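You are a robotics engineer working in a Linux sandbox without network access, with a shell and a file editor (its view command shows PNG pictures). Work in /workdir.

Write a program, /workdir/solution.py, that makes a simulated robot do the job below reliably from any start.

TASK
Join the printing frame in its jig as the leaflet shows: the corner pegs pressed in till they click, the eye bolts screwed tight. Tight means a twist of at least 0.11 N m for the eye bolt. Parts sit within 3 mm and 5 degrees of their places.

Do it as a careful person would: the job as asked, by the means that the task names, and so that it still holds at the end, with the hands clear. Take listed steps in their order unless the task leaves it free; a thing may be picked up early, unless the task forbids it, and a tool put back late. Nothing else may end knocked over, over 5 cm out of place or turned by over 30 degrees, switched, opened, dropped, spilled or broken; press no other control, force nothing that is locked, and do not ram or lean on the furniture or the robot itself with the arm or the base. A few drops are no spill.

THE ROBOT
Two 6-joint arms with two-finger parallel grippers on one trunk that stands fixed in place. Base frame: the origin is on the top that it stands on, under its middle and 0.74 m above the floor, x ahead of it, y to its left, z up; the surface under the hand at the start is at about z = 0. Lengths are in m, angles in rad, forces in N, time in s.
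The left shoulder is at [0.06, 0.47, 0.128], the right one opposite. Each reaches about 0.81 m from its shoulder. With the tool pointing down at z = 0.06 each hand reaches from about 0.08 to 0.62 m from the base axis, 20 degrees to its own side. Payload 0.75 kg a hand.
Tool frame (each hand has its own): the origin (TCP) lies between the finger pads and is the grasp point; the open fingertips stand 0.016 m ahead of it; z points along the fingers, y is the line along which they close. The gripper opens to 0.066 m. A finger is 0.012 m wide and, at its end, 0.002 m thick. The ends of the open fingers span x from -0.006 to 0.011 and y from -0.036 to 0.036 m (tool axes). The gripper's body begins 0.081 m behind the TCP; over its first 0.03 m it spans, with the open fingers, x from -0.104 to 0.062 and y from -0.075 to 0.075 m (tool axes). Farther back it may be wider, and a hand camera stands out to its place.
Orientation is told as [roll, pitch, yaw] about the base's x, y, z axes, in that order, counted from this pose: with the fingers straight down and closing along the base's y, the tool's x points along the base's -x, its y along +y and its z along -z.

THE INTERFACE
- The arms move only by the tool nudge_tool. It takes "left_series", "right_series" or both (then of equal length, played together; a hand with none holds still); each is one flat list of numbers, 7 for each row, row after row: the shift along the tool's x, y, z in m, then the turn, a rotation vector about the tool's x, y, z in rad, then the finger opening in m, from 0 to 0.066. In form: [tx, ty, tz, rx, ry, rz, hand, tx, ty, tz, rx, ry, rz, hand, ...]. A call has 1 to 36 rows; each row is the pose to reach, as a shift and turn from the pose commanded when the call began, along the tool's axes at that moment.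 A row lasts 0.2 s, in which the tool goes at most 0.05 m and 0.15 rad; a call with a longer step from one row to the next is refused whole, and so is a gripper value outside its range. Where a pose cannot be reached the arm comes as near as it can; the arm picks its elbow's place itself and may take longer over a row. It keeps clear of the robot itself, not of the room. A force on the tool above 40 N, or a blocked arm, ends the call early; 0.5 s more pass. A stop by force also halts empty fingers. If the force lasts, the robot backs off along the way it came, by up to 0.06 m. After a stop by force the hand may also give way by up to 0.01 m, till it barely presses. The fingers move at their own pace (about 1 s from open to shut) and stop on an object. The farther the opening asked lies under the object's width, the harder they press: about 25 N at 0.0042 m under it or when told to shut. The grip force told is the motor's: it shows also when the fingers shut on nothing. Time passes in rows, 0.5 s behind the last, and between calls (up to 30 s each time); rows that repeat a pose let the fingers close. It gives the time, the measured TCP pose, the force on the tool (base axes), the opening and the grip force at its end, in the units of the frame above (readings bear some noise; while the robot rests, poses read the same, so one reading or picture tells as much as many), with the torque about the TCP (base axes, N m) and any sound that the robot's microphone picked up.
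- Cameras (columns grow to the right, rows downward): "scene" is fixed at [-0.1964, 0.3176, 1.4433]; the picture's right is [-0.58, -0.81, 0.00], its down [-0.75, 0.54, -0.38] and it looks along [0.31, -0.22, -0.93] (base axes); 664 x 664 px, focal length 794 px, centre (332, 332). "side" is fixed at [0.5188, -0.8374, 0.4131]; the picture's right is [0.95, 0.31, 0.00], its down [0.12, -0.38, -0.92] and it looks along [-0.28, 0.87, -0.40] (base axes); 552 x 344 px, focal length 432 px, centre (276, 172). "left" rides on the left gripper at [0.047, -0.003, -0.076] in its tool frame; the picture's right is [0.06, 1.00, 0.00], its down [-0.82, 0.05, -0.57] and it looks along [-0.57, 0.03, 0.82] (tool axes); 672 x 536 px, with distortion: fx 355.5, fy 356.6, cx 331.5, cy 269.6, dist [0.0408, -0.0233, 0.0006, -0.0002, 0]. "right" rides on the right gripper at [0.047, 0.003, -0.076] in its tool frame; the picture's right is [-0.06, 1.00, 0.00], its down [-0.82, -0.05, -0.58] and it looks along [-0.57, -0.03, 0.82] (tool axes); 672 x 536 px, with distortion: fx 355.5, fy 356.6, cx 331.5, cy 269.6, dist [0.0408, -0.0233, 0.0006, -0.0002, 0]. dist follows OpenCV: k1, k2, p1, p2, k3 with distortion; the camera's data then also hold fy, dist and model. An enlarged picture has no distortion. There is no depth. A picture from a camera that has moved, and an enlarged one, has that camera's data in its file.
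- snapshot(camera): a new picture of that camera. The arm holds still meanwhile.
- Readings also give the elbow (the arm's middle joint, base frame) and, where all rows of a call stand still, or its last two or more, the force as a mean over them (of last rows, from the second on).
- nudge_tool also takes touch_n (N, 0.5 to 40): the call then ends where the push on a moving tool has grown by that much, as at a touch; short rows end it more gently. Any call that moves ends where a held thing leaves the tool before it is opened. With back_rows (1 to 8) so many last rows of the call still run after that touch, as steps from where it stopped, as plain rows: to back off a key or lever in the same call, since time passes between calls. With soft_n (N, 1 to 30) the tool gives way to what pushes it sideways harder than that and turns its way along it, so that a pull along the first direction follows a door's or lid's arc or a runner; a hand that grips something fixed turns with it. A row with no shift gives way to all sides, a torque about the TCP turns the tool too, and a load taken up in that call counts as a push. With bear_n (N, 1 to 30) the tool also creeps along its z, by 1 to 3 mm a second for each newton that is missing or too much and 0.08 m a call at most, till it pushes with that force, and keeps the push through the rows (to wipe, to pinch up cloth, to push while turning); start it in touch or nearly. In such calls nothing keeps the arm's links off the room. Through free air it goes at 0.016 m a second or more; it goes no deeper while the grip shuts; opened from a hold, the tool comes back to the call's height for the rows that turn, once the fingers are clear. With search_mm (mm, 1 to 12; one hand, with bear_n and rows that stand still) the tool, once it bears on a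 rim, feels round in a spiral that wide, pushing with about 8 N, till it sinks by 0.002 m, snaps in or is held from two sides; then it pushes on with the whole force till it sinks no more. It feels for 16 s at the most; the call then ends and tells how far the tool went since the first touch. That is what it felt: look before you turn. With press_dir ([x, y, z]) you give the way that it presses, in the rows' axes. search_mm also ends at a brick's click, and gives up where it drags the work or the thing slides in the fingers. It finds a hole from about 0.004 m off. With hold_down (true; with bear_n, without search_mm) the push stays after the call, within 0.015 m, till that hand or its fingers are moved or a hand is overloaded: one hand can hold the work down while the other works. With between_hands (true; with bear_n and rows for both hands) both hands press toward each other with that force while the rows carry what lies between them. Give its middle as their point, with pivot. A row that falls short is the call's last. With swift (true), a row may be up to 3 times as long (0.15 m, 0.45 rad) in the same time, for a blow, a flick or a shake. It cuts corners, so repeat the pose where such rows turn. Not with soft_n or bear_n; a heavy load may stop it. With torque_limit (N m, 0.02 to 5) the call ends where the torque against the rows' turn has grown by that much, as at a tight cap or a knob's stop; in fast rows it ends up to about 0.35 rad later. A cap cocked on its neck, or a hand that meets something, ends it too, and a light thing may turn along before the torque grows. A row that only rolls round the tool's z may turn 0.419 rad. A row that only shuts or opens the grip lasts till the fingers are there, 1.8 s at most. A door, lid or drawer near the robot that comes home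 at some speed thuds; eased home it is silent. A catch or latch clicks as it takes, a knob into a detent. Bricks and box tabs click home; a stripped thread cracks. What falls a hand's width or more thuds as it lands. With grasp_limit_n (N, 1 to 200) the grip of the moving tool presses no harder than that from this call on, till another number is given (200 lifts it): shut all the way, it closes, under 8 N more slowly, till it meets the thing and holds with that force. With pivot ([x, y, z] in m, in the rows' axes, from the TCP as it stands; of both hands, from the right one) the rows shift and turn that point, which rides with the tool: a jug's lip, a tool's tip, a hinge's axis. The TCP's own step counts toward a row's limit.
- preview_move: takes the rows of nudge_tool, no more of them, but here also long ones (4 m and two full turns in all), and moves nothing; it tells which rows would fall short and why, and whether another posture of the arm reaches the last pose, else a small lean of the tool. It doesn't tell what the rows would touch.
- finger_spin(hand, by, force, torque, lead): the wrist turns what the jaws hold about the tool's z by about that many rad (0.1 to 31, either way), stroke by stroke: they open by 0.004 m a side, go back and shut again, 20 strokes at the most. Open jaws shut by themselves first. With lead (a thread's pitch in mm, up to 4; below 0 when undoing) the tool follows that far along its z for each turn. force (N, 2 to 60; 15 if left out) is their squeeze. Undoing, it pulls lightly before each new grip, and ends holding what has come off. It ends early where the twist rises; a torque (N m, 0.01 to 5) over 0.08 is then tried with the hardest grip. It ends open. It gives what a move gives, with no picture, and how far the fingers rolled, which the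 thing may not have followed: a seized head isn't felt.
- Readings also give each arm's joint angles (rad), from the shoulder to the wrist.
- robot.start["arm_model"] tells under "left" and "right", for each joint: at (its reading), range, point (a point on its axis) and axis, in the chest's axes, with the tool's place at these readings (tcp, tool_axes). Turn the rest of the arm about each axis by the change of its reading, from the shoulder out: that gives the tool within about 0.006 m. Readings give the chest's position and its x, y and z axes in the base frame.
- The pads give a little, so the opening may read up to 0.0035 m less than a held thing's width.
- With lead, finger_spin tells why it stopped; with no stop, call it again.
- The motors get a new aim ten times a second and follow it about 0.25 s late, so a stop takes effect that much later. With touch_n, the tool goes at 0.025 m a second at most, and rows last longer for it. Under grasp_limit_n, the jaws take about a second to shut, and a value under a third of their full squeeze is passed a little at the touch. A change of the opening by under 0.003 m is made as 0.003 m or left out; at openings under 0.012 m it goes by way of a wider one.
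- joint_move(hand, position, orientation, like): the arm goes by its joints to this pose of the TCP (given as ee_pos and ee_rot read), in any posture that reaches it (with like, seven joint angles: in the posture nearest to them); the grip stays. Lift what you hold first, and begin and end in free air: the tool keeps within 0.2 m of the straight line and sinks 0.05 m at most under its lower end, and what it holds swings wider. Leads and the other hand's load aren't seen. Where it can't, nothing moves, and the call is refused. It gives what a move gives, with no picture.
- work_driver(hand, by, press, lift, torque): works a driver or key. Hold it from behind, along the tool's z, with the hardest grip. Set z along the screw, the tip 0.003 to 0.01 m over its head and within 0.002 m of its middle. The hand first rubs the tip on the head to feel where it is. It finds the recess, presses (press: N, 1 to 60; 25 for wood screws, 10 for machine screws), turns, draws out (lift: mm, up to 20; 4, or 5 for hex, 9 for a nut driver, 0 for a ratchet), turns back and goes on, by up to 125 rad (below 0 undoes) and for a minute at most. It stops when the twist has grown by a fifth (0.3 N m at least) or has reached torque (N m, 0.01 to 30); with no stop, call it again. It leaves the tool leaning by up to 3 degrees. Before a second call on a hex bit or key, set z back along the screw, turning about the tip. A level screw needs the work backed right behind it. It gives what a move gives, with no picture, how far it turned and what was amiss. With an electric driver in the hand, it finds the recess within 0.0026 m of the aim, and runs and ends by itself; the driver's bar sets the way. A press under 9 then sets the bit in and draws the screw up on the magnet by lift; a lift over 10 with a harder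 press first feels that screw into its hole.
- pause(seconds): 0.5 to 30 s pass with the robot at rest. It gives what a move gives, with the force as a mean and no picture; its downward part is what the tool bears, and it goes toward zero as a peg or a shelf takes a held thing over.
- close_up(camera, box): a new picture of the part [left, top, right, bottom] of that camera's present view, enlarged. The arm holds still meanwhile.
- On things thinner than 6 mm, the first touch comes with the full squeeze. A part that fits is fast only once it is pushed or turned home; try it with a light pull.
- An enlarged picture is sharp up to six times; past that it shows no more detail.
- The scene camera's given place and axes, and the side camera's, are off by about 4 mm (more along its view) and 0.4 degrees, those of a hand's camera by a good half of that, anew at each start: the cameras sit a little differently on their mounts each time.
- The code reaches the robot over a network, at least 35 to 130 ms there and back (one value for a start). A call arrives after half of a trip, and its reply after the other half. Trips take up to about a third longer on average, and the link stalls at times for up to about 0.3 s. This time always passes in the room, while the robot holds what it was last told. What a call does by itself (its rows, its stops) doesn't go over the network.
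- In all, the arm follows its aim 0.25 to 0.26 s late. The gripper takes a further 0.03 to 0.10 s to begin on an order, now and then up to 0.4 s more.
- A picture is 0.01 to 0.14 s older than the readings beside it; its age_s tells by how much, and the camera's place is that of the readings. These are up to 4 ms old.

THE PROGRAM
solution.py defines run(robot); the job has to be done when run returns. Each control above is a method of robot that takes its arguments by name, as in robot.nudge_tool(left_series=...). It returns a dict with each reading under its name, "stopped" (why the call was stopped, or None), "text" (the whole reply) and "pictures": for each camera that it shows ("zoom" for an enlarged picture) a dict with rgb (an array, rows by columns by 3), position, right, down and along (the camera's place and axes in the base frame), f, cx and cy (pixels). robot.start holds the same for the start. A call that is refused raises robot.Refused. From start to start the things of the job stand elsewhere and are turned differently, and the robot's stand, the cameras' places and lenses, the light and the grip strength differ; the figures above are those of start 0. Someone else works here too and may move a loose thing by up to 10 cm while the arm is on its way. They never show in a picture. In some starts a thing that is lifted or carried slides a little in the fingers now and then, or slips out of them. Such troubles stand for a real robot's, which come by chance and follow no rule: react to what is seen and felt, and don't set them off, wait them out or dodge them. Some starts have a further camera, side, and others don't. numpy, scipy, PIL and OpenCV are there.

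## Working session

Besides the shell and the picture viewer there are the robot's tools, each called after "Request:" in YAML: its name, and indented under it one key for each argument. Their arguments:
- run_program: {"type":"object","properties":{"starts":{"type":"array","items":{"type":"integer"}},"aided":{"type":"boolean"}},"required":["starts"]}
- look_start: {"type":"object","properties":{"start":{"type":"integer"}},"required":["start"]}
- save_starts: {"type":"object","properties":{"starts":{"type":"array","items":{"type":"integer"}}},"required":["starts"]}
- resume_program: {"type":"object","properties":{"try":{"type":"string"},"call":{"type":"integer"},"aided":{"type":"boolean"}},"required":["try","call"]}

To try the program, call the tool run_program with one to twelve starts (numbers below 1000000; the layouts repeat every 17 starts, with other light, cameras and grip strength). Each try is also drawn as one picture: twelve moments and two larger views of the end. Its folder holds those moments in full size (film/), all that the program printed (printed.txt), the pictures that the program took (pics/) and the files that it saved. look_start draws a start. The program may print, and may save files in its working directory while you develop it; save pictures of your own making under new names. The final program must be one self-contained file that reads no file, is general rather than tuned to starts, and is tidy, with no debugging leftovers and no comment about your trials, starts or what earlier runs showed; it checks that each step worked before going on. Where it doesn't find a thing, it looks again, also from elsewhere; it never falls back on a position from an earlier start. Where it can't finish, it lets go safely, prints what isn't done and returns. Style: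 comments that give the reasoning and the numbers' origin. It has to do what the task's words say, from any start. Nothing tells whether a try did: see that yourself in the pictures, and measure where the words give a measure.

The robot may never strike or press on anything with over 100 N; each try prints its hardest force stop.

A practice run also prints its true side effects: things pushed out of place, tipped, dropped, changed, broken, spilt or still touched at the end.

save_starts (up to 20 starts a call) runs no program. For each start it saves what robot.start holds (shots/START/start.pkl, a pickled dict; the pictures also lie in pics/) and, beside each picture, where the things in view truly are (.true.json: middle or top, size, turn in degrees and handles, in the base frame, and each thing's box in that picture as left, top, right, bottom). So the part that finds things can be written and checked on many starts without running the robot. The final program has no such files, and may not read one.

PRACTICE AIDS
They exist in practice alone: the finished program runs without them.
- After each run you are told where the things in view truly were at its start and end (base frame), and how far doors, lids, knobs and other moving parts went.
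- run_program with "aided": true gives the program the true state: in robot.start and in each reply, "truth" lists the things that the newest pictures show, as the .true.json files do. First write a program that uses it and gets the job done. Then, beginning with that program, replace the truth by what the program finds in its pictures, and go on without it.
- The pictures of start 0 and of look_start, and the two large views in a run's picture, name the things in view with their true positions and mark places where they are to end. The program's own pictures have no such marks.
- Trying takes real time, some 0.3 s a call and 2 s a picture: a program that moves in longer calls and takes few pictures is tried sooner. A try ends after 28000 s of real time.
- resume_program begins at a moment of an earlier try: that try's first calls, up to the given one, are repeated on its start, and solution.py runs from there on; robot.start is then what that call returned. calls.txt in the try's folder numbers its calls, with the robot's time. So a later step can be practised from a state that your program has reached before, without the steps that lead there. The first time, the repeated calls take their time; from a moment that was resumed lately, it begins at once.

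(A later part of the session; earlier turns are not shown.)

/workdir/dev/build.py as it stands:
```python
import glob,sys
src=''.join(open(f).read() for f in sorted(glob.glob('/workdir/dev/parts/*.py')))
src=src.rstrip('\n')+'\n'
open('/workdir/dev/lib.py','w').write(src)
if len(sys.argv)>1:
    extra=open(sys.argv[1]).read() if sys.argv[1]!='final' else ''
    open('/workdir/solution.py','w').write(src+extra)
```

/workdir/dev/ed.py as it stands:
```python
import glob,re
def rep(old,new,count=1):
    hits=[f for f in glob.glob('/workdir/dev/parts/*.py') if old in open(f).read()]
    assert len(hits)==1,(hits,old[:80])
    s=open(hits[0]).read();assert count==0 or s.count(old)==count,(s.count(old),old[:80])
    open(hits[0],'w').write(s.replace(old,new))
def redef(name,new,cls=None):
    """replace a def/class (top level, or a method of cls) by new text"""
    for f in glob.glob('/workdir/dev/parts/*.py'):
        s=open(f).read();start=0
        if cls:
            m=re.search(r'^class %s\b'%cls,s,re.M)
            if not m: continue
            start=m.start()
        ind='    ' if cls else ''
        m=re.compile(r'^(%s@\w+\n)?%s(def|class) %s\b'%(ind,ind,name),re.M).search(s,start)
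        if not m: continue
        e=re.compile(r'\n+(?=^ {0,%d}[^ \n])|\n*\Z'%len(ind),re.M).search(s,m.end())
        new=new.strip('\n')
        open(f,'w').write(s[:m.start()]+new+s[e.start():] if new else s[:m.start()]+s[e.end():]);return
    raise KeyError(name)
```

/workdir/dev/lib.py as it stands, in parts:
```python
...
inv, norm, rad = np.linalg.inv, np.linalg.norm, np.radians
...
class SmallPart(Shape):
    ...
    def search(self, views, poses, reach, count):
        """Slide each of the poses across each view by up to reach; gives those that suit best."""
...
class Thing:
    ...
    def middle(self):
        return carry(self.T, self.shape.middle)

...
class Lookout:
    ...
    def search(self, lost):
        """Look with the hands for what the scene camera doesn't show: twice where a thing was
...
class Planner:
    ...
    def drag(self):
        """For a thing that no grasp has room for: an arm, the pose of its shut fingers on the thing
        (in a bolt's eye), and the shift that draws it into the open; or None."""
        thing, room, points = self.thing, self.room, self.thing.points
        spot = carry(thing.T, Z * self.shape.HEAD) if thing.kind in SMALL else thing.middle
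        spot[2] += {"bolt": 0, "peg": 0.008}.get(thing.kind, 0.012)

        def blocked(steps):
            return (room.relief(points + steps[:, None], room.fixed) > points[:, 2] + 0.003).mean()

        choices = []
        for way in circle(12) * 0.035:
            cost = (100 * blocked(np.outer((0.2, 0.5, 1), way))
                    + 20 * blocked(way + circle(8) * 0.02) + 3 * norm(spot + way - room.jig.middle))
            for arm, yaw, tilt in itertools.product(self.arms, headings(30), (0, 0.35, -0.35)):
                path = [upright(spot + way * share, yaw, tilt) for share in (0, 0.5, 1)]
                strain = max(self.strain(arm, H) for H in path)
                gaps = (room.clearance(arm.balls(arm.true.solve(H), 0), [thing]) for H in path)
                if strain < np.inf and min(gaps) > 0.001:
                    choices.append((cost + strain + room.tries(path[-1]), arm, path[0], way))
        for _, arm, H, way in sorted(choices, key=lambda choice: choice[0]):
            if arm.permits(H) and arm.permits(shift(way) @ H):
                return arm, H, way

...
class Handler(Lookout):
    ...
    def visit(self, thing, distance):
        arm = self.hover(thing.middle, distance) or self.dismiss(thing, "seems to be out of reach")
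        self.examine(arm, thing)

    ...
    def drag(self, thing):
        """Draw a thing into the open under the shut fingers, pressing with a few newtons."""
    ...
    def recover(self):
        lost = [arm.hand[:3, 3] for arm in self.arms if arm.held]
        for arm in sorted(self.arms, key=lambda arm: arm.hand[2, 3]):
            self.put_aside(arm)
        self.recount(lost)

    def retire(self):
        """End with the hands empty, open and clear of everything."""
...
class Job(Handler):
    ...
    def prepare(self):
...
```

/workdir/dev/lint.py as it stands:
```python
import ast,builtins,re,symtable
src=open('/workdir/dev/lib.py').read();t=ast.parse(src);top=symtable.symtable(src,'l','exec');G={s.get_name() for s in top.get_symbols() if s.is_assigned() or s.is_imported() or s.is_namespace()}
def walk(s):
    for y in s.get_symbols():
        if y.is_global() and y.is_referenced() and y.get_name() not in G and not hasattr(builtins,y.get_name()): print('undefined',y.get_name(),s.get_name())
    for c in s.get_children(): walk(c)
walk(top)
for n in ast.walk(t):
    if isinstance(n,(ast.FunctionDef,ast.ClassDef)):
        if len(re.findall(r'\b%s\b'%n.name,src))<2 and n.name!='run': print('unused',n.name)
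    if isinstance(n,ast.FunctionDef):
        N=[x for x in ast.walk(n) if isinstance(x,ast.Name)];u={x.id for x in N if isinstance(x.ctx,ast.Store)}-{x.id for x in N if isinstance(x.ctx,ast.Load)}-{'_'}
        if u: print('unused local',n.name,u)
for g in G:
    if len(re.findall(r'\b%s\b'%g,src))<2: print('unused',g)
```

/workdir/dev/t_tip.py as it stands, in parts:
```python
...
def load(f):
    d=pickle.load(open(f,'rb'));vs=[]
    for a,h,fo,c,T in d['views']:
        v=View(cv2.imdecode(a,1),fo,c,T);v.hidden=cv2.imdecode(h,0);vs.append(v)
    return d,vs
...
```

```bash
cd /workdir/dev; cat > /tmp/e.py <<'EOF'
from ed import *
rep('''        spot[2] += {"bolt": 0, "peg": 0.008}.get(thing.kind, 0.012)
''','''        spot[2] += {"bolt": 0, "peg": 0.008}.get(thing.kind, 0.012)
        if thing.kind == "peg" and thing.T[2, 2] < -0.9:
            spot = thing.T[:3, 3]  # it stands on its head, and is toppled by its tip
''')
EOF
PYTHONPATH=. ./py /tmp/e.py
cat > x_topple.py <<'EOF'


def run(robot):
    job=Job(robot);job.prepare()
    for n in range(5):
        pegs=[t for t in job.room.things if t.kind=='peg' and norm(t.middle[:2]-(0.268,-0.338))<0.06]
        print([(np.round(t.middle,3).tolist(),round(t.T[2,2],2),round(t.merit,2)) for t in pegs])
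        try:
            if not pegs:
                job.recover();job.search([]);continue
            t=pegs[0];job.visit(t,0.06)
            print('seen',np.round(t.middle,3),round(t.T[2,2],2),round(t.merit,2))
            if t.T[2,2]>-0.9: break
            job.drag(t)
        except Setback as e:
            print('SB',e);job.recover()
    job.retire()
EOF
./py build.py x_topple.py; grep -n "def recover" -A32 lib.py; grep -n "def search" -A32 lib.py; grep -n "def calibrate" -A25 lib.py
```

```text
2433:    def recover(self):
2434-        lost = [arm.hand[:3, 3] for arm in self.arms if arm.held]
2435-        for arm in sorted(self.arms, key=lambda arm: arm.hand[2, 3]):
2436-            self.put_aside(arm)
2437-        self.recount(lost)
2438-
2439-    def retire(self):
2440-        """End with the hands empty, open and clear of everything."""
2441-        for arm in sorted(self.arms, key=lambda arm: arm.hand[2, 3]):
2442-            try:
2443-                self.put_aside(arm)
2444-                arm.fold()
2445-            except Setback as setback:
2446-                print(f"Setback: {setback}.")
2447-
2448-
2449-# ---------------------------------------------------------------- the job
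2450-
2451-TIGHT = 0.3  # N m as read: well over the 0.11 asked, as up to 0.1 of the wrist's friction is in it
2452-PATIENCE = 12  # setbacks at one step before the job is given up
2453-
2454-
2455-class Place:
2456-    """Where one part belongs (as drawn, and as last seen), the part once it is there, and whether
2457-    it has been made fast."""
2458-
2459-    def __init__(self, name, kind, T):
2460-        self.name, self.kind, self.drawn, self.T = name, kind, T, T
2461-        self.thing, self.fast, self.turns = None, False, 0.0
2462-
2463-    def holds(self, T):
2464-        """Whether a bar at T has both ends within 2.8 mm of this place, either way round."""
2465-        ends = SHAPES[self.kind].holes[:2, :3]
686:    def search(self, views, poses, reach, count):
687-        """Slide each of the poses across each view by up to reach; gives those that suit best."""
688-        mark, n, ranked = carry(poses[0], Z * self.MARK), int(reach / ROUGH), []
689-        cutouts = [Cutout(view, mark, self.MARK + 0.004 + reach, ROUGH) for view in views]
690-        patterns = [self.pattern(cutout)[..., 0] for cutout in cutouts]
691-        # Pixels for each metre of a shift. The last row keeps a height that one view leaves open.
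692-        J = np.vstack([(c.project(mark + ROUGH * np.eye(3)) - c.project(mark)).T for c in cutouts]
693-                      + [0.05 * Z]) / ROUGH
694-        solve = np.linalg.pinv(J)
695-        for T in poses:
696-            peaks = [cutout.best_shift(pattern, self.shadings(T, cutout, 1) @ self.BLEND * 0.8, n)
697-                     for cutout, pattern in zip(cutouts, patterns)]
698-            offsets = np.append([offset for offset, _ in peaks], 0)
699-            discord = norm(offsets - J @ solve @ offsets)
700-            score = sum(score for _, score in peaks) / (1 + (discord / 5) ** 2)
701-            ranked.append((score, shift(solve @ offsets) @ T))
702-        return [T for _, T in sorted(ranked, key=lambda entry: -entry[0])[:count]]
703-
704-    def starts(self, views, near, askew, count):
705-        """The likeliest poses with its mark within a centimetre of where it is in the pose near."""
706-        poses = [self.lying(carry(near, Z * self.MARK), yaw, *lean)
707-                 for yaw in headings(15) for lean in (self.LEANS if askew else [(0, 0)])]
708-        return self.search(views, poses, 0.011, count)
709-
710-    def fit_standing(self, start, views):
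711-        """How it stands in a hole, where only its head shows."""
712-        starts = [start @ flat(0, 0, up, yaw) for up in (0, 0.003, -0.003, -0.006, -0.009)
713-                  for yaw in rad(range(0, 180, 180 if self.black else 30))]
714-        slack = (0.001, 0.001, 0.003, 0.02, 0.02, 0.2)
715-        return best_of(self.head.fit(T, views, slack) for T in starts)
716-
717-    def leans(self, T):
718-        return np.hypot(T[2, 2] - np.sin(self.RISE), 0 if self.black else T[2, 0]) > 0.22
--
1939:    def search(self, lost):
1940-        """Look with the hands for what the scene camera doesn't show: twice where a thing was
1941-        last, then round the jig's corners and the other things that may hide it."""
1942-        room = self.room
1943-        corners = carry(room.jig.T, box_corners((-0.1, -0.07, 0), (0.1, 0.07, 0))[::2])
1944-        others = [t.middle for t in room.things if t.kind not in SMALL and not t.mounted]
1945-        for spot in [*lost, *lost, *corners, *others]:
1946-            with contextlib.suppress(Setback):
1947-                arm = room.lacking() and self.hover(spot * (1, 1, 0), 0.14)
1948-                if arm:
1949-                    view = arm.look()
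1950-                    plan = plan_view(view.eye, spot[:2] - 0.2, spot[:2] + 0.2, 0.0006)
1951-                    paste(plan, view)
1952-                    room.spot(plan)
1953-
1954-    def calibrate(self, arm):
1955-        """A few looks at the ground with the wrist set differently tell an arm's errors apart."""
1956-        self.use(arm)
1957-        waist = heading(self.room.jig.middle - arm.chain.shoulder)
1958-        looks = (0.36, 0, 0, 0), (0.3, 0.3, 1.4, -0.5), (0.45, 0.2, -0.6, 0.3)
1959-        for out, swing_by, yaw, tilt in looks:
1960-            angle = waist + swing_by * arm.inward
1961-            spot = arm.chain.shoulder * (1, 1, 0) + turn(Z * angle) @ (out, 0, 0.1)
1962-            arm.travel(upright(spot, angle + yaw * arm.inward, tilt))
1963-            arm.look()
1964-
1965-
1966-# ---------------------------------------------------------------- planning a move
1967-
1968-SWUNG = 0.45  # at this angle to the fingers a held bolt's tip shows past its collar
1969-STEEPEST = 1.08  # tilted more than this, the gripper's body comes down to the fingertips' height
1970-Hold = collections.namedtuple("Hold", "cost arm grasp width opening goal release")
1971-
1954:    def calibrate(self, arm):
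1955-        """A few looks at the ground with the wrist set differently tell an arm's errors apart."""
1956-        self.use(arm)
1957-        waist = heading(self.room.jig.middle - arm.chain.shoulder)
1958-        looks = (0.36, 0, 0, 0), (0.3, 0.3, 1.4, -0.5), (0.45, 0.2, -0.6, 0.3)
1959-        for out, swing_by, yaw, tilt in looks:
1960-            angle = waist + swing_by * arm.inward
1961-            spot = arm.chain.shoulder * (1, 1, 0) + turn(Z * angle) @ (out, 0, 0.1)
1962-            arm.travel(upright(spot, angle + yaw * arm.inward, tilt))
1963-            arm.look()
1964-
1965-
1966-# ---------------------------------------------------------------- planning a move
1967-
1968-SWUNG = 0.45  # at this angle to the fingers a held bolt's tip shows past its collar
1969-STEEPEST = 1.08  # tilted more than this, the gripper's body comes down to the fingertips' height
1970-Hold = collections.namedtuple("Hold", "cost arm grasp width opening goal release")
1971-
1972-
1973-def cheapest(holds):
1974-    return min(holds, key=lambda hold: hold.cost, default=None)
1975-
1976-
1977-def tilt_of(T):
1978-    return between(T[:3, 2], -Z)
1979-
```

Request:
resume_program:
  try: "053_start433"
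  call: 1204

```text
start 433: the program crashed; ended at 864 s after 0 calls; force stops 0; side effects: none; picture: runs/058_start433/film.png
truly, at the start (base frame, m): pale long bar middle [0.319, 0.221, 0.012], turned 4.0 degrees; dark long bar middle [0.364, 0.291, 0.012], turned -1.0 degrees; short bar middle [0.127, -0.168, 0.012], turned -127.0 degrees; short bar middle [0.439, -0.258, 0.012], turned -110.0 degrees; corner peg middle [0.496, -0.138, 0.008], turned 36.0 degrees; corner peg middle [0.203, -0.346, 0.008], turned 95.0 degrees; corner peg middle [0.406, -0.381, 0.008], turned 40.0 degrees; corner peg middle [0.422, -0.466, 0.008], turned -100.0 degrees; eye bolt middle [0.334, 0.1, 0.019], turned 86.0 degrees; eye bolt middle [0.4, 0.444, 0.007], turned 32.0 degrees; peg holder middle [0.39, -0.346, 0.015], turned -89.0 degrees; frame leaflet middle [0.634, 0.058, 0.133], turned -93.0 degrees; eye bolt holder middle [0.335, 0.37, 0.012], turned -90.0 degrees
truly, at the end (base frame, m): pale long bar middle [0.259, 0.0, 0.024], turned 90.0 degrees; dark long bar middle [0.41, 0.001, 0.024], turned 90.0 degrees; short bar middle [0.334, 0.105, 0.024], turned 90.0 degrees; short bar middle [0.335, -0.105, 0.024], turned -90.0 degrees; corner peg middle [0.409, 0.106, 0.031], turned -140.0 degrees; corner peg middle [0.268, -0.338, 0.017], turned 178.0 degrees; corner peg middle [0.406, -0.381, 0.008], turned 40.0 degrees; corner peg middle [0.422, -0.466, 0.008], turned -100.0 degrees; eye bolt middle [0.331, 0.175, 0.007], turned 18.0 degrees; eye bolt middle [0.4, 0.444, 0.007], turned 32.0 degrees
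Traceback (most recent call last):
  File "solution.py", line 2805, in run
    job=Job(robot);job.prepare()
  File "solution.py", line 2489, in __init__
    super().__init__(robot)
    ~~~~~~~~~~~~~~~~^^^^^^^
  File "solution.py", line 1855, in __init__
    self.robot, self.whole = robot, View.of(robot.start["pictures"]["scene"])
                                            ~~~~~~~~~~~~~~~~~~~~~~~^^^^^^^^^
KeyError: 'scene'
```

```bash
cd /workdir/dev; grep -n "robot.start\|\.start\[" lib.py; sed -n 1850,1900p lib.py; ls ../shots | head -30; grep -n "start" x_drop.py | head
```

```text
98:    Lengths and ranges come from robot.start["arm_model"]. Its third joint is a dummy, and the
1556:        start = robot.start
1855:        self.robot, self.whole = robot, View.of(robot.start["pictures"]["scene"])

class Lookout:
    """Keeps track of the things, with the scene camera and both hands."""

    def __init__(self, robot):
        self.robot, self.whole = robot, View.of(robot.start["pictures"]["scene"])
        self.arms = [Arm(robot, side) for side in ("left", "right")]
        self.room = Room([arm.chain.shoulder for arm in self.arms])
        for arm in self.arms:
            arm.room = self.room
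            arm.rise(0)  # from here on its aim is known

    def use(self, arm):
        """Only one arm is over the work at a time."""
        for other in self.arms:
            if other is not arm:
                other.fold()

    def scene(self, box, margin):
        """A part of the scene camera's view, enlarged, with the arms and a margin blanked out."""
        view = View.of(self.robot.close_up(camera="scene", box=box.tolist())["pictures"]["zoom"])
        view.T[:3, 3] = self.whole.eye
        for arm in self.arms:
            balls = arm.balls(arm.q)
            view.hide([(x, y, z) + circle(10) * (1.1 * r + margin) for x, y, z, r in balls if r])
            view.hide([carry(arm.hand, body) for body in Fingers(arm.width).bodies()],
                      int(margin * view.scale(arm.hand[:3, 3])))
        return view

    def scene_of(self, thing):
        """A box of 112 pixels is enlarged six times, which is as far as it stays sharp."""
        size = self.whole.hidden.shape[::-1]
        half = max(56, (thing.shape.radius + 0.02) * self.whole.scale(thing.middle))
        centre = np.clip(self.whole.project(thing.middle), half, np.subtract(size, half))
        return self.scene(np.r_[centre - half, centre + half], 0.0015)

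    def views(self, arm, thing):
        """The thing as the hand's camera and the scene camera see it; each mends the other's
        poor sense of depth."""
        return [self.room.sight(view, thing) for view in (arm.look(), self.scene_of(thing))]

    def survey(self):
        """A plan of the whole bench at 0.6 mm a pixel, from nine enlarged pictures.

        Meanwhile the arms swing back behind the bench's edge, inward since a wall may be near.
        """
        self.use(None)
        for arm in self.arms:
            arm.fold(2.7 * arm.inward)
            arm.follow(arm.sweep(np.array([2.7 * arm.inward, 0.2, 1.3, 0, 1.6, 0])))
        plan = plan_view(self.whole.eye, (-0.06, -0.8), (0.8, 0.86), 0.0006)
0
1
10
11
12
13
14
15
16
2
3
312
4
5
6
7
8
9
17:        if robot.start['clock']>1:
18:            f=min(glob.glob('/workdir/runs/*/ck_*.pkl'),key=lambda f:abs(float(f.split('ck_')[1][:-4])-spy.key(robot.start)));print(f,spy.key(robot.start))
```

```bash
cd /workdir/dev; sed -n 1552,1572p lib.py; sed -n 1,40p x_drop.py
```

```text
class Arm:
    """Joint angles q are as read; poses are the fingertips' true ones in the room."""

    def __init__(self, robot, side):
        start = robot.start
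        self.robot, self.side, self.room = robot, side, None
        self.chain = Chain(start["arm_model"][side], np.array(start["chest position"]))
        self.true = TrueChain(self.chain, 0 * TrueChain.SPREAD)
        self.doubt = np.diag(TrueChain.SPREAD ** 2)
        self.inward = -np.sign(self.chain.shoulder[1])
        self.held, self.in_hand, self.held_width, self.clicks = None, np.eye(4), 0.0, 0
        self.note(start)
        self.aim, self.trim, self.opening = self.q, np.zeros((2, 6)), OPEN
        self.width_bias = self.read("width") - OPEN
        self.first_view = View.of(start["pictures"][side])
        self.mount, self.told_mount = None, inv(self.chain.tool(self.q)) @ self.first_view.T

    # ---- readings

    def note(self, reply):
        self.reply = reply


_run=run
def run(robot):
    import sys,traceback,glob,time;sys.path.insert(0,'/workdir/dev');import spy
    st=spy.install(globals(),robot)
    rng=np.random.default_rng(int(time.time()*1000)%100000);drops=collections.Counter();f0=Arm.follow
    def follow(s,path):
        k=s.held and (s.held.kind if s.held.kind in SMALL else 'bar')
        if k and drops[k]<dict(bar=4,peg=2,bolt=2)[k] and rng.random()<.5 and not any(f.name=='put_aside' for f in traceback.extract_stack()):
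            drops[k]+=1;f0(s,path[:max(1,int(len(path)*rng.uniform(.15,1)))]);spy.log('DROP',s.held.kind,s.hand[:3,3]*1e3)
            s.grip(OPEN);s.grip(0)
            if s.held: raise Setback('dropped')
        f0(s,path)
    Arm.follow=follow
    try:
        if robot.start['clock']>1:
            f=min(glob.glob('/workdir/runs/*/ck_*.pkl'),key=lambda f:abs(float(f.split('ck_')[1][:-4])-spy.key(robot.start)));print(f,spy.key(robot.start))
            job,todo=spy.load(globals(),robot,f)
            J=globals()['Job'];globals()['Job']=lambda r:job;spy.STATE['Job']=J
            if todo[0]=='work': spy.STATE['skip']=1
        _run(robot)
    except Exception as e:
        spy.log(traceback.format_exc());print('END',repr(e))
    print('calls',st['calls'],'cpu %.0f'%time.process_time())
```

Request:
save_starts:
  starts: [433]

```text
shots/433: start.pkl, pics/000_scene.true.json, pics/000_right.true.json, pics/000_left.true.json, pics/000_side.true.json
```

```bash
cd /workdir/dev; cat > x_topple.py <<'EOF'


def run(real):
    import pickle
    st=pickle.load(open('/workdir/shots/433/start.pkl','rb'))
    for s in ('left','right'):
        real.nudge_tool(**{s+'_series':[0,0,0,0,0,0,0.066]*6})
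        real.joint_move(hand=s,position=list(st[s+'_ee_pos']),orientation=list(st[s+'_ee_rot']),like=list(st[s+'_joint angles']))
    class P:
        start=st
        def __getattr__(s,n): return getattr(real,n)
    job=Job(P());job.prepare()
    for n in range(5):
        pegs=[t for t in job.room.things if t.kind=='peg' and norm(t.middle[:2]-(0.268,-0.338))<0.06]
        print([(np.round(t.middle,3).tolist(),round(t.T[2,2],2),round(t.merit,2)) for t in pegs])
        try:
            if not pegs:
                job.search([np.array([0.268,-0.338,0])]);continue
            t=pegs[0];job.visit(t,0.06)
            print('seen',np.round(t.middle,3),round(t.T[2,2],2),round(t.merit,2))
            if t.T[2,2]>-0.9: break
            job.drag(t)
        except Setback as e:
            print('SB',e);job.recover()
    job.retire()
EOF
./py build.py x_topple.py
```

```text
(no output)
```

Request:
resume_program:
  try: "053_start433"
  call: 1199

```text
start 433: the program ran to its end; ended at 1259 s after 137 calls; force stops 0; side effects: none; picture: runs/060_start433/film.png
truly, at the start (base frame, m): pale long bar middle [0.319, 0.221, 0.012], turned 4.0 degrees; dark long bar middle [0.364, 0.291, 0.012], turned -1.0 degrees; short bar middle [0.127, -0.168, 0.012], turned -127.0 degrees; short bar middle [0.439, -0.258, 0.012], turned -110.0 degrees; corner peg middle [0.496, -0.138, 0.008], turned 36.0 degrees; corner peg middle [0.203, -0.346, 0.008], turned 95.0 degrees; corner peg middle [0.406, -0.381, 0.008], turned 40.0 degrees; corner peg middle [0.422, -0.466, 0.008], turned -100.0 degrees; eye bolt middle [0.334, 0.1, 0.019], turned 86.0 degrees; eye bolt middle [0.4, 0.444, 0.007], turned 32.0 degrees; peg holder middle [0.39, -0.346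, 0.015], turned -89.0 degrees; frame leaflet middle [0.634, 0.058, 0.133], turned -93.0 degrees; eye bolt holder middle [0.335, 0.37, 0.012], turned -90.0 degrees
truly, at the end (base frame, m): pale long bar middle [0.259, 0.0, 0.024], turned 90.0 degrees; dark long bar middle [0.41, 0.001, 0.024], turned 90.0 degrees; short bar middle [0.334, 0.105, 0.024], turned 90.0 degrees; short bar middle [0.335, -0.105, 0.024], turned -90.0 degrees; corner peg middle [0.409, 0.106, 0.031], turned -140.0 degrees; corner peg middle [0.275, -0.305, 0.008], turned 166.0 degrees; corner peg middle [0.406, -0.381, 0.008], turned 40.0 degrees; corner peg middle [0.422, -0.466, 0.008], turned -100.0 degrees; eye bolt middle [0.331, 0.175, 0.007], turned 18.0 degrees; eye bolt middle [0.4, 0.444, 0.007], turned 32.0 degrees; eye bolt holder middle [0.335, 0.37, 0.012], turned -90.0 degrees; peg holder middle [0.39, -0.346, 0.015], turned -89.0 degrees; lid middle [0.67, -0.61, 0.081], turned -80.0 degrees; empty brown ink tub middle [0.67, -0.61, 0.041], turned -80.0 degrees
[([0.266, -0.334, 0.019], np.float64(-1.0), np.float64(1.14))]
seen [ 0.266 -0.334  0.017] -1.0 1.22
SB a peg had to be drawn into the open
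[([0.273, -0.3, 0.009], np.float64(0.16), np.float64(1.03))]
seen [ 0.273 -0.3    0.008] 0.17 1.13
```

```bash
cd /workdir/dev; ./py build.py final; ./py lint.py; cd ..; diff data/solution_v15.py solution.py; cp solution.py data/solution_v16.py; cp -r dev/parts data/parts_v16; free -m; df -h /workdir | tail -1
```

```text
unused run
2146a2147,2148
>         if thing.kind == "peg" and thing.T[2, 2] < -0.9:
>             spot = thing.T[:3, 3]  # it stands on its head, and is toppled by its tip
               total        used        free      shared  buff/cache   available
Mem:            3984         399        3459          13         382        3585
Swap:              0           0           0
/dev/vda        252G   32G   51G  39% /
```

Request:
run_program:
  starts: [436,437,438,439,440,441,442,443,444,445,446,447]

```text
start 436: the program ran to its end; ended at 1394 s after 1080 calls; force stops 0; side effects: none; picture: runs/061_start436/film.png
truly, at the start (base frame, m): pale long bar middle [0.376, 0.294, 0.012], turned -6.0 degrees; dark long bar middle [0.305, 0.375, 0.012], turned 0.0 degrees; short bar middle [0.149, 0.016, 0.012], turned 173.0 degrees; short bar middle [0.166, -0.276, 0.012], turned 11.0 degrees; corner peg middle [0.467, -0.227, 0.008], turned 12.0 degrees; corner peg middle [0.485, -0.292, 0.008], turned -42.0 degrees; corner peg middle [0.261, -0.101, 0.008], turned 98.0 degrees; corner peg middle [0.474, 0.033, 0.008], turned 49.0 degrees; eye bolt middle [0.325, 0.081, 0.019], turned 27.0 degrees; eye bolt middle [0.24, 0.441, 0.007], turned -134.0 degrees; peg holder middle [0.335, -0.27, 0.015], turned -90.0 degrees; frame leaflet middle [0.634, 0.077, 0.133], turned -95.0 degrees; eye bolt holder middle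 [0.335, 0.47, 0.012], turned -90.0 degrees
truly, at the end (base frame, m): pale long bar middle [0.26, 0.101, 0.024], turned -90.0 degrees; dark long bar middle [0.41, 0.1, 0.024], turned 89.0 degrees; short bar middle [0.336, 0.205, 0.024], turned 90.0 degrees; short bar middle [0.334, -0.005, 0.024], turned 90.0 degrees; corner peg middle [0.409, -0.005, 0.032], turned 175.0 degrees; corner peg middle [0.259, -0.004, 0.031], turned 150.0 degrees; corner peg middle [0.26, 0.206, 0.031], turned -99.0 degrees; corner peg middle [0.411, 0.205, 0.031], turned 114.0 degrees; eye bolt middle [0.41, 0.15, 0.046], turned -1.0 degrees; eye bolt middle [0.409, 0.05, 0.046], turned 1.0 degrees; eye bolt holder middle [0.335, 0.47, 0.012], turned -90.0 degrees; peg holder middle [0.335, -0.27, 0.015], turned -90.0 degrees; lid middle [0.67, -0.51, 0.081], turned -80.0 degrees; empty brown ink tub middle [0.67, -0.51, 0.041], turned -80.0 degrees
Setback: a peg has tipped in the fingers.
The frame is joined.

start 437: the program ran to its end; ended at 1487 s after 1155 calls; force stops 0; side effects: none; picture: runs/061_start437/film.png
truly, at the start (base frame, m): pale long bar middle [0.328, 0.285, 0.012], turned 167.0 degrees; dark long bar middle [0.282, 0.366, 0.012], turned -1.0 degrees; short bar middle [0.345, -0.133, 0.012], turned -92.0 degrees; short bar middle [0.356, -0.232, 0.012], turned 82.0 degrees; corner peg middle [0.132, -0.239, 0.008], turned 160.0 degrees; corner peg middle [0.373, -0.36, 0.008], turned 134.0 degrees; corner peg middle [0.201, -0.274, 0.008], turned -161.0 degrees; corner peg middle [0.439, -0.035, 0.008], turned 81.0 degrees; eye bolt middle [0.232, 0.148, 0.019], turned 128.0 degrees; eye bolt middle [0.337, 0.509,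 0.007], turned -167.0 degrees; peg holder middle [0.285, -0.32, 0.015], turned -90.0 degrees; frame leaflet middle [0.581, 0.029, 0.133], turned -91.0 degrees; eye bolt holder middle [0.273, 0.464, 0.012], turned -76.0 degrees; lid middle [0.62, -0.56, 0.081], turned -80.0 degrees
truly, at the end (base frame, m): pale long bar middle [0.21, 0.051, 0.024], turned 90.0 degrees; dark long bar middle [0.36, 0.049, 0.024], turned -90.0 degrees; short bar middle [0.285, 0.155, 0.024], turned -90.0 degrees; short bar middle [0.284, -0.055, 0.024], turned -90.0 degrees; corner peg middle [0.21, 0.156, 0.031], turned -67.0 degrees; corner peg middle [0.209, -0.054, 0.031], turned 141.0 degrees; corner peg middle [0.359, -0.056, 0.031], turned 154.0 degrees; corner peg middle [0.36, 0.154, 0.031], turned -139.0 degrees; eye bolt middle [0.36, 0.099, 0.046], turned -1.0 degrees; eye bolt middle [0.359, -0.001, 0.046], turned 121.0 degrees; eye bolt holder middle [0.273, 0.464, 0.012], turned -76.0 degrees; peg holder middle [0.285, -0.32, 0.015], turned -90.0 degrees; lid middle [0.62, -0.56, 0.081], turned -80.0 degrees; empty brown ink tub middle [0.62, -0.56, 0.041], turned -80.0 degrees
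Setback: the fingers missed a bolt.
The frame is joined.

start 438: the program ran to its end; ended at 1403 s after 1033 calls; force stops 0; side effects: none; picture: runs/061_start438/film.png
truly, at the start (base frame, m): pale long bar middle [0.184, 0.238, 0.012], turned -2.0 degrees; dark long bar middle [0.328, 0.33, 0.012], turned -6.0 degrees; short bar middle [0.385, -0.416, 0.012], turned 97.0 degrees; short bar middle [0.484, -0.225, 0.012], turned -92.0 degrees; corner peg middle [0.227, -0.243, 0.008], turned -31.0 degrees; corner peg middle [0.156, -0.327, 0.008], turned -94.0 degrees; corner peg middle [0.271, -0.267, 0.008], turned 18.0 degrees; corner peg middle [0.279, -0.196, 0.008], turned -91.0 degrees; eye bolt middle [0.38, 0.211, 0.007], turned -75.0 degrees; eye bolt middle [0.229, 0.152, 0.019], turned -111.0 degrees; frame leaflet middle [0.559, 0.04, 0.133], turned -92.0 degrees; peg holder middle [0.285, -0.32, 0.015], turned -90.0 degrees; eye bolt holder middle [0.285, 0.42, 0.012], turned -90.0 degrees
truly, at the end (base frame, m): pale long bar middle [0.21, 0.05, 0.024], turned 90.0 degrees; dark long bar middle [0.36, 0.049, 0.024], turned -90.0 degrees; short bar middle [0.285, -0.055, 0.024], turned -90.0 degrees; short bar middle [0.286, 0.155, 0.024], turned -90.0 degrees; corner peg middle [0.21, 0.155, 0.031], turned -150.0 degrees; corner peg middle [0.21, -0.055, 0.031], turned 123.0 degrees; corner peg middle [0.36, -0.056, 0.031], turned -88.0 degrees; corner peg middle [0.361, 0.154, 0.032], turned -93.0 degrees; eye bolt middle [0.361, 0.099, 0.046], turned 121.0 degrees; eye bolt middle [0.36, -0.001, 0.046], turned 45.0 degrees; eye bolt holder middle [0.285, 0.42, 0.012], turned -90.0 degrees; peg holder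 middle [0.285, -0.32, 0.015], turned -90.0 degrees; lid middle [0.62, -0.56, 0.081], turned -80.0 degrees; empty brown ink tub middle [0.62, -0.56, 0.041], turned -80.0 degrees
The frame is joined.

start 439: the program ran to its end; ended at 1573 s after 1255 calls; force stops 0; side effects: none; picture: runs/061_start439/film.png
truly, at the start (base frame, m): pale long bar middle [0.185, 0.301, 0.012], turned -165.0 degrees; dark long bar middle [0.469, 0.374, 0.012], turned -168.0 degrees; short bar middle [0.25, -0.183, 0.012], turned 80.0 degrees; short bar middle [0.525, -0.324, 0.012], turned 5.0 degrees; corner peg middle [0.503, -0.109, 0.008], turned -56.0 degrees; corner peg middle [0.214, 0.045, 0.015], turned -168.0 degrees; corner peg middle [0.172, -0.303, 0.008], turned 110.0 degrees; corner peg middle [0.222, -0.066, 0.008], turned -37.0 degrees; eye bolt middle [0.373, 0.568, 0.007], turned -95.0 degrees; eye bolt middle [0.46, 0.476, 0.007], turned 145.0 degrees; peg holder middle [0.335, -0.27, 0.015], turned -90.0 degrees; frame leaflet middle [0.631, 0.063, 0.133], turned -91.0 degrees; eye bolt holder middle [0.335, 0.47, 0.012], turned -90.0 degrees
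truly, at the end (base frame, m): pale long bar middle [0.259, 0.101, 0.024], turned 90.0 degrees; dark long bar middle [0.409, 0.101, 0.024], turned -90.0 degrees; short bar middle [0.334, 0.206, 0.024], turned 90.0 degrees; short bar middle [0.334, -0.004, 0.024], turned -90.0 degrees; corner peg middle [0.409, -0.004, 0.031], turned -38.0 degrees; corner peg middle [0.409, 0.206, 0.031], turned -172.0 degrees; corner peg middle [0.259, -0.004, 0.031], turned -164.0 degrees; corner peg middle [0.259, 0.206, 0.031], turned 171.0 degrees; eye bolt middle [0.409, 0.051, 0.046], turned 121.0 degrees; eye bolt middle [0.409, 0.151, 0.046], turned 165.0 degrees; eye bolt holder middle [0.335, 0.47, 0.012], turned -90.0 degrees; peg holder middle [0.334, -0.268, 0.015], turned -91.0 degrees; lid middle [0.67, -0.51, 0.081], turned -80.0 degrees; empty brown ink tub middle [0.67, -0.51, 0.041], turned -80.0 degrees
Setback: a dark bar has slipped from the fingers.
Setback: a dark bar has slipped from the fingers.
The frame is joined.

start 440: the program ran to its end; ended at 1491 s after 1206 calls; force stops 0; side effects: none; picture: runs/061_start440/film.png
truly, at the start (base frame, m): pale long bar middle [0.526, 0.427, 0.012], turned -121.0 degrees; dark long bar middle [0.256, 0.625, 0.012], turned -14.0 degrees; short bar middle [0.376, -0.063, 0.012], turned -34.0 degrees; short bar middle [0.168, -0.327, 0.012], turned -106.0 degrees; corner peg middle [0.156, -0.127, 0.008], turned 87.0 degrees; corner peg middle [0.29, -0.248, 0.008], turned -59.0 degrees; corner peg middle [0.12, -0.06, 0.008], turned 107.0 degrees; corner peg middle [0.329, -0.318, 0.008], turned -103.0 degrees; eye bolt middle [0.115, 0.33, 0.007], turned -118.0 degrees;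 eye bolt middle [0.389, 0.1, 0.019], turned -35.0 degrees; peg holder middle [0.252, -0.212, 0.015], turned -78.0 degrees; eye bolt holder middle [0.285, 0.52, 0.012], turned -90.0 degrees; frame leaflet middle [0.593, 0.068, 0.133], turned -88.0 degrees
truly, at the end (base frame, m): pale long bar middle [0.21, 0.15, 0.024], turned 90.0 degrees; dark long bar middle [0.36, 0.149, 0.024], turned -90.0 degrees; short bar middle [0.286, 0.255, 0.024], turned -90.0 degrees; short bar middle [0.284, 0.045, 0.024], turned 90.0 degrees; corner peg middle [0.211, 0.255, 0.031], turned -80.0 degrees; corner peg middle [0.36, 0.044, 0.031], turned -100.0 degrees; corner peg middle [0.361, 0.254, 0.031], turned 68.0 degrees; corner peg middle [0.21, 0.045, 0.031], turned -175.0 degrees; eye bolt middle [0.36, 0.099, 0.046], turned 121.0 degrees; eye bolt middle [0.361, 0.199, 0.046], turned 74.0 degrees; eye bolt holder middle [0.285, 0.52, 0.012], turned -90.0 degrees; lid middle [0.62, -0.46, 0.081], turned -80.0 degrees; empty brown ink tub middle [0.62, -0.46, 0.041], turned -80.0 degrees; peg holder middle [0.252, -0.212, 0.015], turned -78.0 degrees
Setback: the left arm refuses a move: it found no way there; nothing moved.
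The frame is joined.

start 441: the program ran to its end; ended at 1530 s after 1153 calls; force stops 0; side effects: none; picture: runs/061_start441/film.png
truly, at the start (base frame, m): pale long bar middle [0.309, 0.363, 0.012], turned 0.0 degrees; dark long bar middle [0.465, 0.434, 0.012], turned 175.0 degrees; short bar middle [0.262, -0.097, 0.012], turned -90.0 degrees; short bar middle [0.123, -0.297, 0.012], turned 95.0 degrees; corner peg middle [0.421, -0.204, 0.008], turned 85.0 degrees; corner peg middle [0.241, -0.275, 0.008], turned -114.0 degrees; corner peg middle [0.435, 0.032, 0.008], turned 153.0 degrees; corner peg middle [0.362, -0.303, 0.008], turned 88.0 degrees; eye bolt middle [0.387, 0.566, 0.007], turned 39.0 degrees; eye bolt middle [0.348, 0.195, 0.019], turned 149.0 degrees; peg holder middle [0.285, -0.22, 0.015], turned -90.0 degrees; frame leaflet middle [0.601, 0.168, 0.133], turned -90.0 degrees; eye bolt holder middle [0.285, 0.52, 0.012], turned -90.0 degrees
truly, at the end (base frame, m): pale long bar middle [0.21, 0.15, 0.024], turned 90.0 degrees; dark long bar middle [0.36, 0.151, 0.024], turned -90.0 degrees; short bar middle [0.286, 0.255, 0.024], turned 90.0 degrees; short bar middle [0.284, 0.046, 0.024], turned -90.0 degrees; corner peg middle [0.21, 0.255, 0.031], turned -98.0 degrees; corner peg middle [0.36, 0.046, 0.031], turned -35.0 degrees; corner peg middle [0.361, 0.256, 0.031], turned 123.0 degrees; corner peg middle [0.209, 0.045, 0.031], turned -170.0 degrees; eye bolt middle [0.36, 0.101, 0.046], turned 121.0 degrees; eye bolt middle [0.361, 0.201, 0.046], turned 122.0 degrees; eye bolt holder middle [0.285, 0.52, 0.012], turned -90.0 degrees; lid middle [0.62, -0.46, 0.081], turned -80.0 degrees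; peg holder middle [0.285, -0.22, 0.015], turned -90.0 degrees; empty brown ink tub middle [0.62, -0.46, 0.041], turned -80.0 degrees; frame leaflet middle [0.601, 0.168, 0.133], turned -90.0 degrees
Setback: a peg has tipped in the fingers.
Setback: the fingers missed a peg.
The frame is joined.

start 442: the program ran to its end; ended at 1844 s after 1386 calls; force stops 0; side effects: none; picture: runs/061_start442/film.png
truly, at the start (base frame, m): pale long bar middle [0.223, 0.27, 0.012], turned 6.0 degrees; dark long bar middle [0.315, 0.394, 0.012], turned 0.0 degrees; short bar middle [0.297, -0.387, 0.012], turned -95.0 degrees; short bar middle [0.297, -0.127, 0.012], turned 55.0 degrees; corner peg middle [0.407, -0.278, 0.008], turned -36.0 degrees; corner peg middle [0.414, -0.03, 0.008], turned 23.0 degrees; corner peg middle [0.13, -0.183, 0.008], turned -117.0 degrees; corner peg middle [0.302, -0.218, 0.008], turned 6.0 degrees; eye bolt middle [0.325, 0.518, 0.007], turned -46.0 degrees; eye bolt middle [0.268, 0.337, 0.007], turned -46.0 degrees; peg holder middle [0.285, -0.27, 0.015], turned -90.0 degrees; frame leaflet middle [0.574, 0.197, 0.133], turned -84.0 degrees; eye bolt holder middle [0.251, 0.482, 0.012], turned -68.0 degrees
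truly, at the end (base frame, m): pale long bar middle [0.209, 0.101, 0.024], turned -90.0 degrees; dark long bar middle [0.359, 0.101, 0.024], turned 90.0 degrees; short bar middle [0.284, -0.004, 0.024], turned 90.0 degrees; short bar middle [0.284, 0.206, 0.024], turned -90.0 degrees; corner peg middle [0.209, -0.004, 0.031], turned 173.0 degrees; corner peg middle [0.359, 0.206, 0.032], turned 173.0 degrees; corner peg middle [0.209, 0.206, 0.031], turned -96.0 degrees; corner peg middle [0.358, -0.004, 0.031], turned -173.0 degrees; eye bolt middle [0.359, 0.051, 0.046], turned -1.0 degrees; eye bolt middle [0.359, 0.151, 0.046], turned -1.0 degrees; eye bolt holder middle [0.251, 0.48, 0.012], turned -69.0 degrees; peg holder middle [0.285, -0.271, 0.015], turned -90.0 degrees; lid middle [0.62, -0.51, 0.081], turned -80.0 degrees; empty brown ink tub middle [0.62, -0.51, 0.041], turned -80.0 degrees; frame leaflet middle [0.574, 0.197, 0.133], turned -84.0 degrees
Setback: a short bar has slipped from the fingers.
Setback: the right short bar has come to lie beside its place.
Setback: a bolt has slipped from the fingers.
The frame is joined.

start 443: the program ran to its end; ended at 1461 s after 1045 calls; force stops 0; side effects: none; picture: runs/061_start443/film.png
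truly, at the start (base frame, m): pale long bar middle [0.227, 0.207, 0.012], turned 179.0 degrees; dark long bar middle [0.272, 0.298, 0.012], turned 6.0 degrees; short bar middle [0.365, -0.206, 0.012], turned -92.0 degrees; short bar middle [0.278, -0.273, 0.012], turned -99.0 degrees; corner peg middle [0.196, -0.148, 0.008], turned 42.0 degrees; corner peg middle [0.474, -0.381, 0.008], turned -36.0 degrees; corner peg middle [0.213, -0.109, 0.014], turned -178.0 degrees; corner peg middle [0.229, -0.16, 0.008], turned -108.0 degrees; eye bolt middle [0.291, -0.072, 0.019], turned 26.0 degrees; eye bolt middle [0.286, 0.446, 0.007], turned 160.0 degrees; frame leaflet middle [0.581, -0.008, 0.133], turned -89.0 degrees; peg holder middle [0.335, -0.37, 0.015], turned -90.0 degrees; eye bolt holder middle [0.335, 0.37, 0.012], turned -90.0 degrees
truly, at the end (base frame, m): pale long bar middle [0.26, 0.001, 0.024], turned 90.0 degrees; dark long bar middle [0.41, 0.001, 0.024], turned -91.0 degrees; short bar middle [0.335, 0.106, 0.024], turned 90.0 degrees; short bar middle [0.334, -0.104, 0.024], turned -90.0 degrees; corner peg middle [0.261, 0.106, 0.031], turned -50.0 degrees; corner peg middle [0.259, -0.104, 0.031], turned 127.0 degrees; corner peg middle [0.411, 0.106, 0.031], turned -157.0 degrees; corner peg middle [0.409, -0.104, 0.031], turned -113.0 degrees; eye bolt middle [0.41, 0.051, 0.046], turned 120.0 degrees; eye bolt middle [0.409, -0.049, 0.046], turned 0.0 degrees; peg holder middle [0.335, -0.37, 0.015], turned -90.0 degrees; eye bolt holder middle [0.335, 0.37, 0.012], turned -90.0 degrees; lid middle [0.67, -0.61, 0.081], turned -80.0 degrees; empty brown ink tub middle [0.67, -0.61, 0.041], turned -80.0 degrees
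The frame is joined.

start 444: the program ran to its end; ended at 1493 s after 974 calls; force stops 0; side effects: none; picture: runs/061_start444/film.png
truly, at the start (base frame, m): pale long bar middle [0.234, 0.162, 0.012], turned 176.0 degrees; dark long bar middle [0.305, 0.246, 0.012], turned -2.0 degrees; short bar middle [0.143, -0.201, 0.012], turned -114.0 degrees; short bar middle [0.03, -0.316, 0.012], turned 77.0 degrees; corner peg middle [0.328, -0.288, 0.008], turned -31.0 degrees; corner peg middle [0.281, -0.463, 0.008], turned 77.0 degrees; corner peg middle [0.455, -0.375, 0.008], turned -99.0 degrees; corner peg middle [0.325, -0.471, 0.008], turned 143.0 degrees; eye bolt middle [0.393, 0.196, 0.007], turned -83.0 degrees; eye bolt middle [0.317, 0.097, 0.015], turned 153.0 degrees; frame leaflet middle [0.583, -0.116, 0.133], turned -87.0 degrees; eye bolt holder middle [0.285, 0.32, 0.012], turned -90.0 degrees; peg holder middle [0.285, -0.42, 0.015], turned -90.0 degrees
truly, at the end (base frame, m): pale long bar middle [0.21, -0.051, 0.024], turned 90.0 degrees; dark long bar middle [0.36, -0.049, 0.024], turned -91.0 degrees; short bar middle [0.286, 0.055, 0.024], turned -90.0 degrees; short bar middle [0.284, -0.155, 0.024], turned 90.0 degrees; corner peg middle [0.361, 0.056, 0.031], turned -177.0 degrees; corner peg middle [0.209, -0.156, 0.031], turned -18.0 degrees; corner peg middle [0.21, 0.054, 0.031], turned -169.0 degrees; corner peg middle [0.359, -0.154, 0.031], turned 135.0 degrees; eye bolt middle [0.359, -0.099, 0.046], turned 29.0 degrees; eye bolt middle [0.36, 0.001, 0.046], turned 46.0 degrees; peg holder middle [0.285, -0.42, 0.015], turned -90.0 degrees; eye bolt holder middle [0.285, 0.32, 0.012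], turned -90.0 degrees; lid middle [0.62, -0.66, 0.081], turned -80.0 degrees; empty brown ink tub middle [0.62, -0.66, 0.041], turned -80.0 degrees; frame leaflet middle [0.583, -0.116, 0.133], turned -87.0 degrees
The frame is joined.

start 445: the program ran to its end; ended at 1410 s after 1089 calls; force stops 0; side effects: none; picture: runs/061_start445/film.png
truly, at the start (base frame, m): pale long bar middle [0.318, 0.215, 0.012], turned -1.0 degrees; dark long bar middle [0.335, 0.292, 0.012], turned 11.0 degrees; short bar middle [0.101, -0.286, 0.012], turned 79.0 degrees; short bar middle [0.47, -0.274, 0.012], turned 81.0 degrees; corner peg middle [0.381, -0.179, 0.008], turned -150.0 degrees; corner peg middle [0.299, -0.182, 0.008], turned -80.0 degrees; corner peg middle [0.333, -0.433, 0.008], turned -124.0 degrees; corner peg middle [0.428, -0.464, 0.008], turned -17.0 degrees; eye bolt middle [0.279, 0.158, 0.009], turned 54.0 degrees; eye bolt middle [0.349, -0.026, 0.019], turned -2.0 degrees; peg holder middle [0.335, -0.37, 0.015], turned -90.0 degrees; frame leaflet middle [0.589, 0.02, 0.133], turned -91.0 degrees; eye bolt holder middle [0.335, 0.37, 0.012], turned -90.0 degrees; lid middle [0.67, -0.61, 0.081], turned -80.0 degrees
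truly, at the end (base frame, m): pale long bar middle [0.26, 0.0, 0.024], turned 90.0 degrees; dark long bar middle [0.41, 0.0, 0.024], turned 89.0 degrees; short bar middle [0.334, -0.104, 0.024], turned 90.0 degrees; short bar middle [0.336, 0.105, 0.024], turned -90.0 degrees; corner peg middle [0.411, 0.105, 0.031], turned -85.0 degrees; corner peg middle [0.26, 0.105, 0.031], turned -51.0 degrees; corner peg middle [0.409, -0.105, 0.031], turned 131.0 degrees; corner peg middle [0.259, -0.105, 0.031], turned -178.0 degrees; eye bolt middle [0.409, -0.05, 0.046], turned 16.0 degrees; eye bolt middle [0.41, 0.05, 0.046], turned 164.0 degrees; peg holder middle [0.335, -0.37, 0.015], turned -90.0 degrees; eye bolt holder middle [0.335, 0.37, 0.012], turned -90.0 degrees; lid middle [0.67, -0.61, 0.081], turned -80.0 degrees; empty brown ink tub middle [0.67, -0.61, 0.041], turned -80.0 degrees
The frame is joined.

start 446: the program ran to its end; ended at 2069 s after 1961 calls; force stops 0; side effects: none; picture: runs/061_start446/film.png
truly, at the start (base frame, m): pale long bar middle [0.187, 0.095, 0.012], turned -172.0 degrees; dark long bar middle [0.52, 0.189, 0.012], turned -6.0 degrees; short bar middle [0.173, -0.294, 0.012], turned -142.0 degrees; short bar middle [0.449, -0.357, 0.012], turned 1.0 degrees; corner peg middle [0.392, -0.327, 0.008], turned 67.0 degrees; corner peg middle [0.218, -0.477, 0.008], turned 169.0 degrees; corner peg middle [0.27, -0.571, 0.008], turned -106.0 degrees; corner peg middle [0.311, -0.323, 0.008], turned -45.0 degrees; eye bolt middle [0.433, 0.277, 0.007], turned -131.0 degrees; eye bolt middle [0.428, 0.061, 0.011], turned 0.0 degrees; eye bolt holder middle [0.335, 0.27, 0.012], turned -90.0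 degrees; peg holder middle [0.331, -0.504, 0.015], turned -92.0 degrees; frame leaflet middle [0.611, -0.183, 0.133], turned -90.0 degrees
truly, at the end (base frame, m): pale long bar middle [0.26, -0.1, 0.024], turned -90.0 degrees; dark long bar middle [0.41, -0.1, 0.024], turned -91.0 degrees; short bar middle [0.335, 0.005, 0.024], turned 90.0 degrees; short bar middle [0.334, -0.205, 0.024], turned -90.0 degrees; corner peg middle [0.411, 0.005, 0.031], turned -172.0 degrees; corner peg middle [0.409, -0.205, 0.031], turned 45.0 degrees; corner peg middle [0.259, -0.205, 0.031], turned 124.0 degrees; corner peg middle [0.26, 0.005, 0.031], turned -171.0 degrees; eye bolt middle [0.409, -0.15, 0.046], turned -122.0 degrees; eye bolt middle [0.41, -0.05, 0.046], turned 73.0 degrees; peg holder middle [0.331, -0.504, 0.015], turned -92.0 degrees; eye bolt holder middle [0.335, 0.27, 0.012], turned -90.0 degrees; frame leaflet middle [0.611, -0.183, 0.133], turned -90.0 degrees; lid middle [0.67, -0.71, 0.081], turned -80.0 degrees
Setback: a peg has slipped from the fingers.
Setback: a peg had to be drawn into the open.
Setback: a peg had to be drawn into the open.
Setback: a peg had to be drawn into the open.
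Setback: a peg had to be drawn into the open.
Setback: a bolt has slipped from the fingers.
The frame is joined.

start 447: the program ran to its end; ended at 1769 s after 1344 calls; force stops 0; side effects: none; picture: runs/061_start447/film.png
truly, at the start (base frame, m): pale long bar middle [0.362, 0.29, 0.012], turned -2.0 degrees; dark long bar middle [0.371, 0.389, 0.012], turned -11.0 degrees; short bar middle [0.474, 0.036, 0.012], turned -176.0 degrees; short bar middle [0.158, -0.332, 0.012], turned -103.0 degrees; corner peg middle [0.204, 0.054, 0.008], turned -77.0 degrees; corner peg middle [0.352, -0.133, 0.008], turned 67.0 degrees; corner peg middle [0.128, -0.197, 0.008], turned 12.0 degrees; corner peg middle [0.376, -0.337, 0.008], turned 33.0 degrees; eye bolt middle [0.397, 0.053, 0.019], turned 118.0 degrees; eye bolt middle [0.209, 0.174, 0.009], turned 172.0 degrees; peg holder middle [0.217, -0.219, 0.015], turned -82.0 degrees; eye bolt holder middle [0.335, 0.47, 0.012], turned -90.0 degrees; frame leaflet middle [0.634, 0.058, 0.133], turned -95.0 degrees
truly, at the end (base frame, m): pale long bar middle [0.26, 0.099, 0.024], turned 90.0 degrees; dark long bar middle [0.41, 0.099, 0.024], turned -90.0 degrees; short bar middle [0.336, 0.204, 0.024], turned -90.0 degrees; short bar middle [0.334, -0.006, 0.024], turned 90.0 degrees; corner peg middle [0.411, 0.204, 0.031], turned 138.0 degrees; corner peg middle [0.261, 0.204, 0.031], turned -100.0 degrees; corner peg middle [0.259, -0.006, 0.031], turned 50.0 degrees; corner peg middle [0.409, -0.006, 0.031], turned 162.0 degrees; eye bolt middle [0.411, 0.149, 0.046], turned -1.0 degrees; eye bolt middle [0.41, 0.049, 0.046], turned 0.0 degrees; eye bolt holder middle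 [0.335, 0.47, 0.012], turned -90.0 degrees; peg holder middle [0.217, -0.219, 0.015], turned -82.0 degrees; lid middle [0.67, -0.51, 0.081], turned -80.0 degrees; empty brown ink tub middle [0.67, -0.51, 0.041], turned -80.0 degrees
Setback: a short bar won't go into the jig.
Setback: a peg has slipped from the fingers.
The frame is joined.
```

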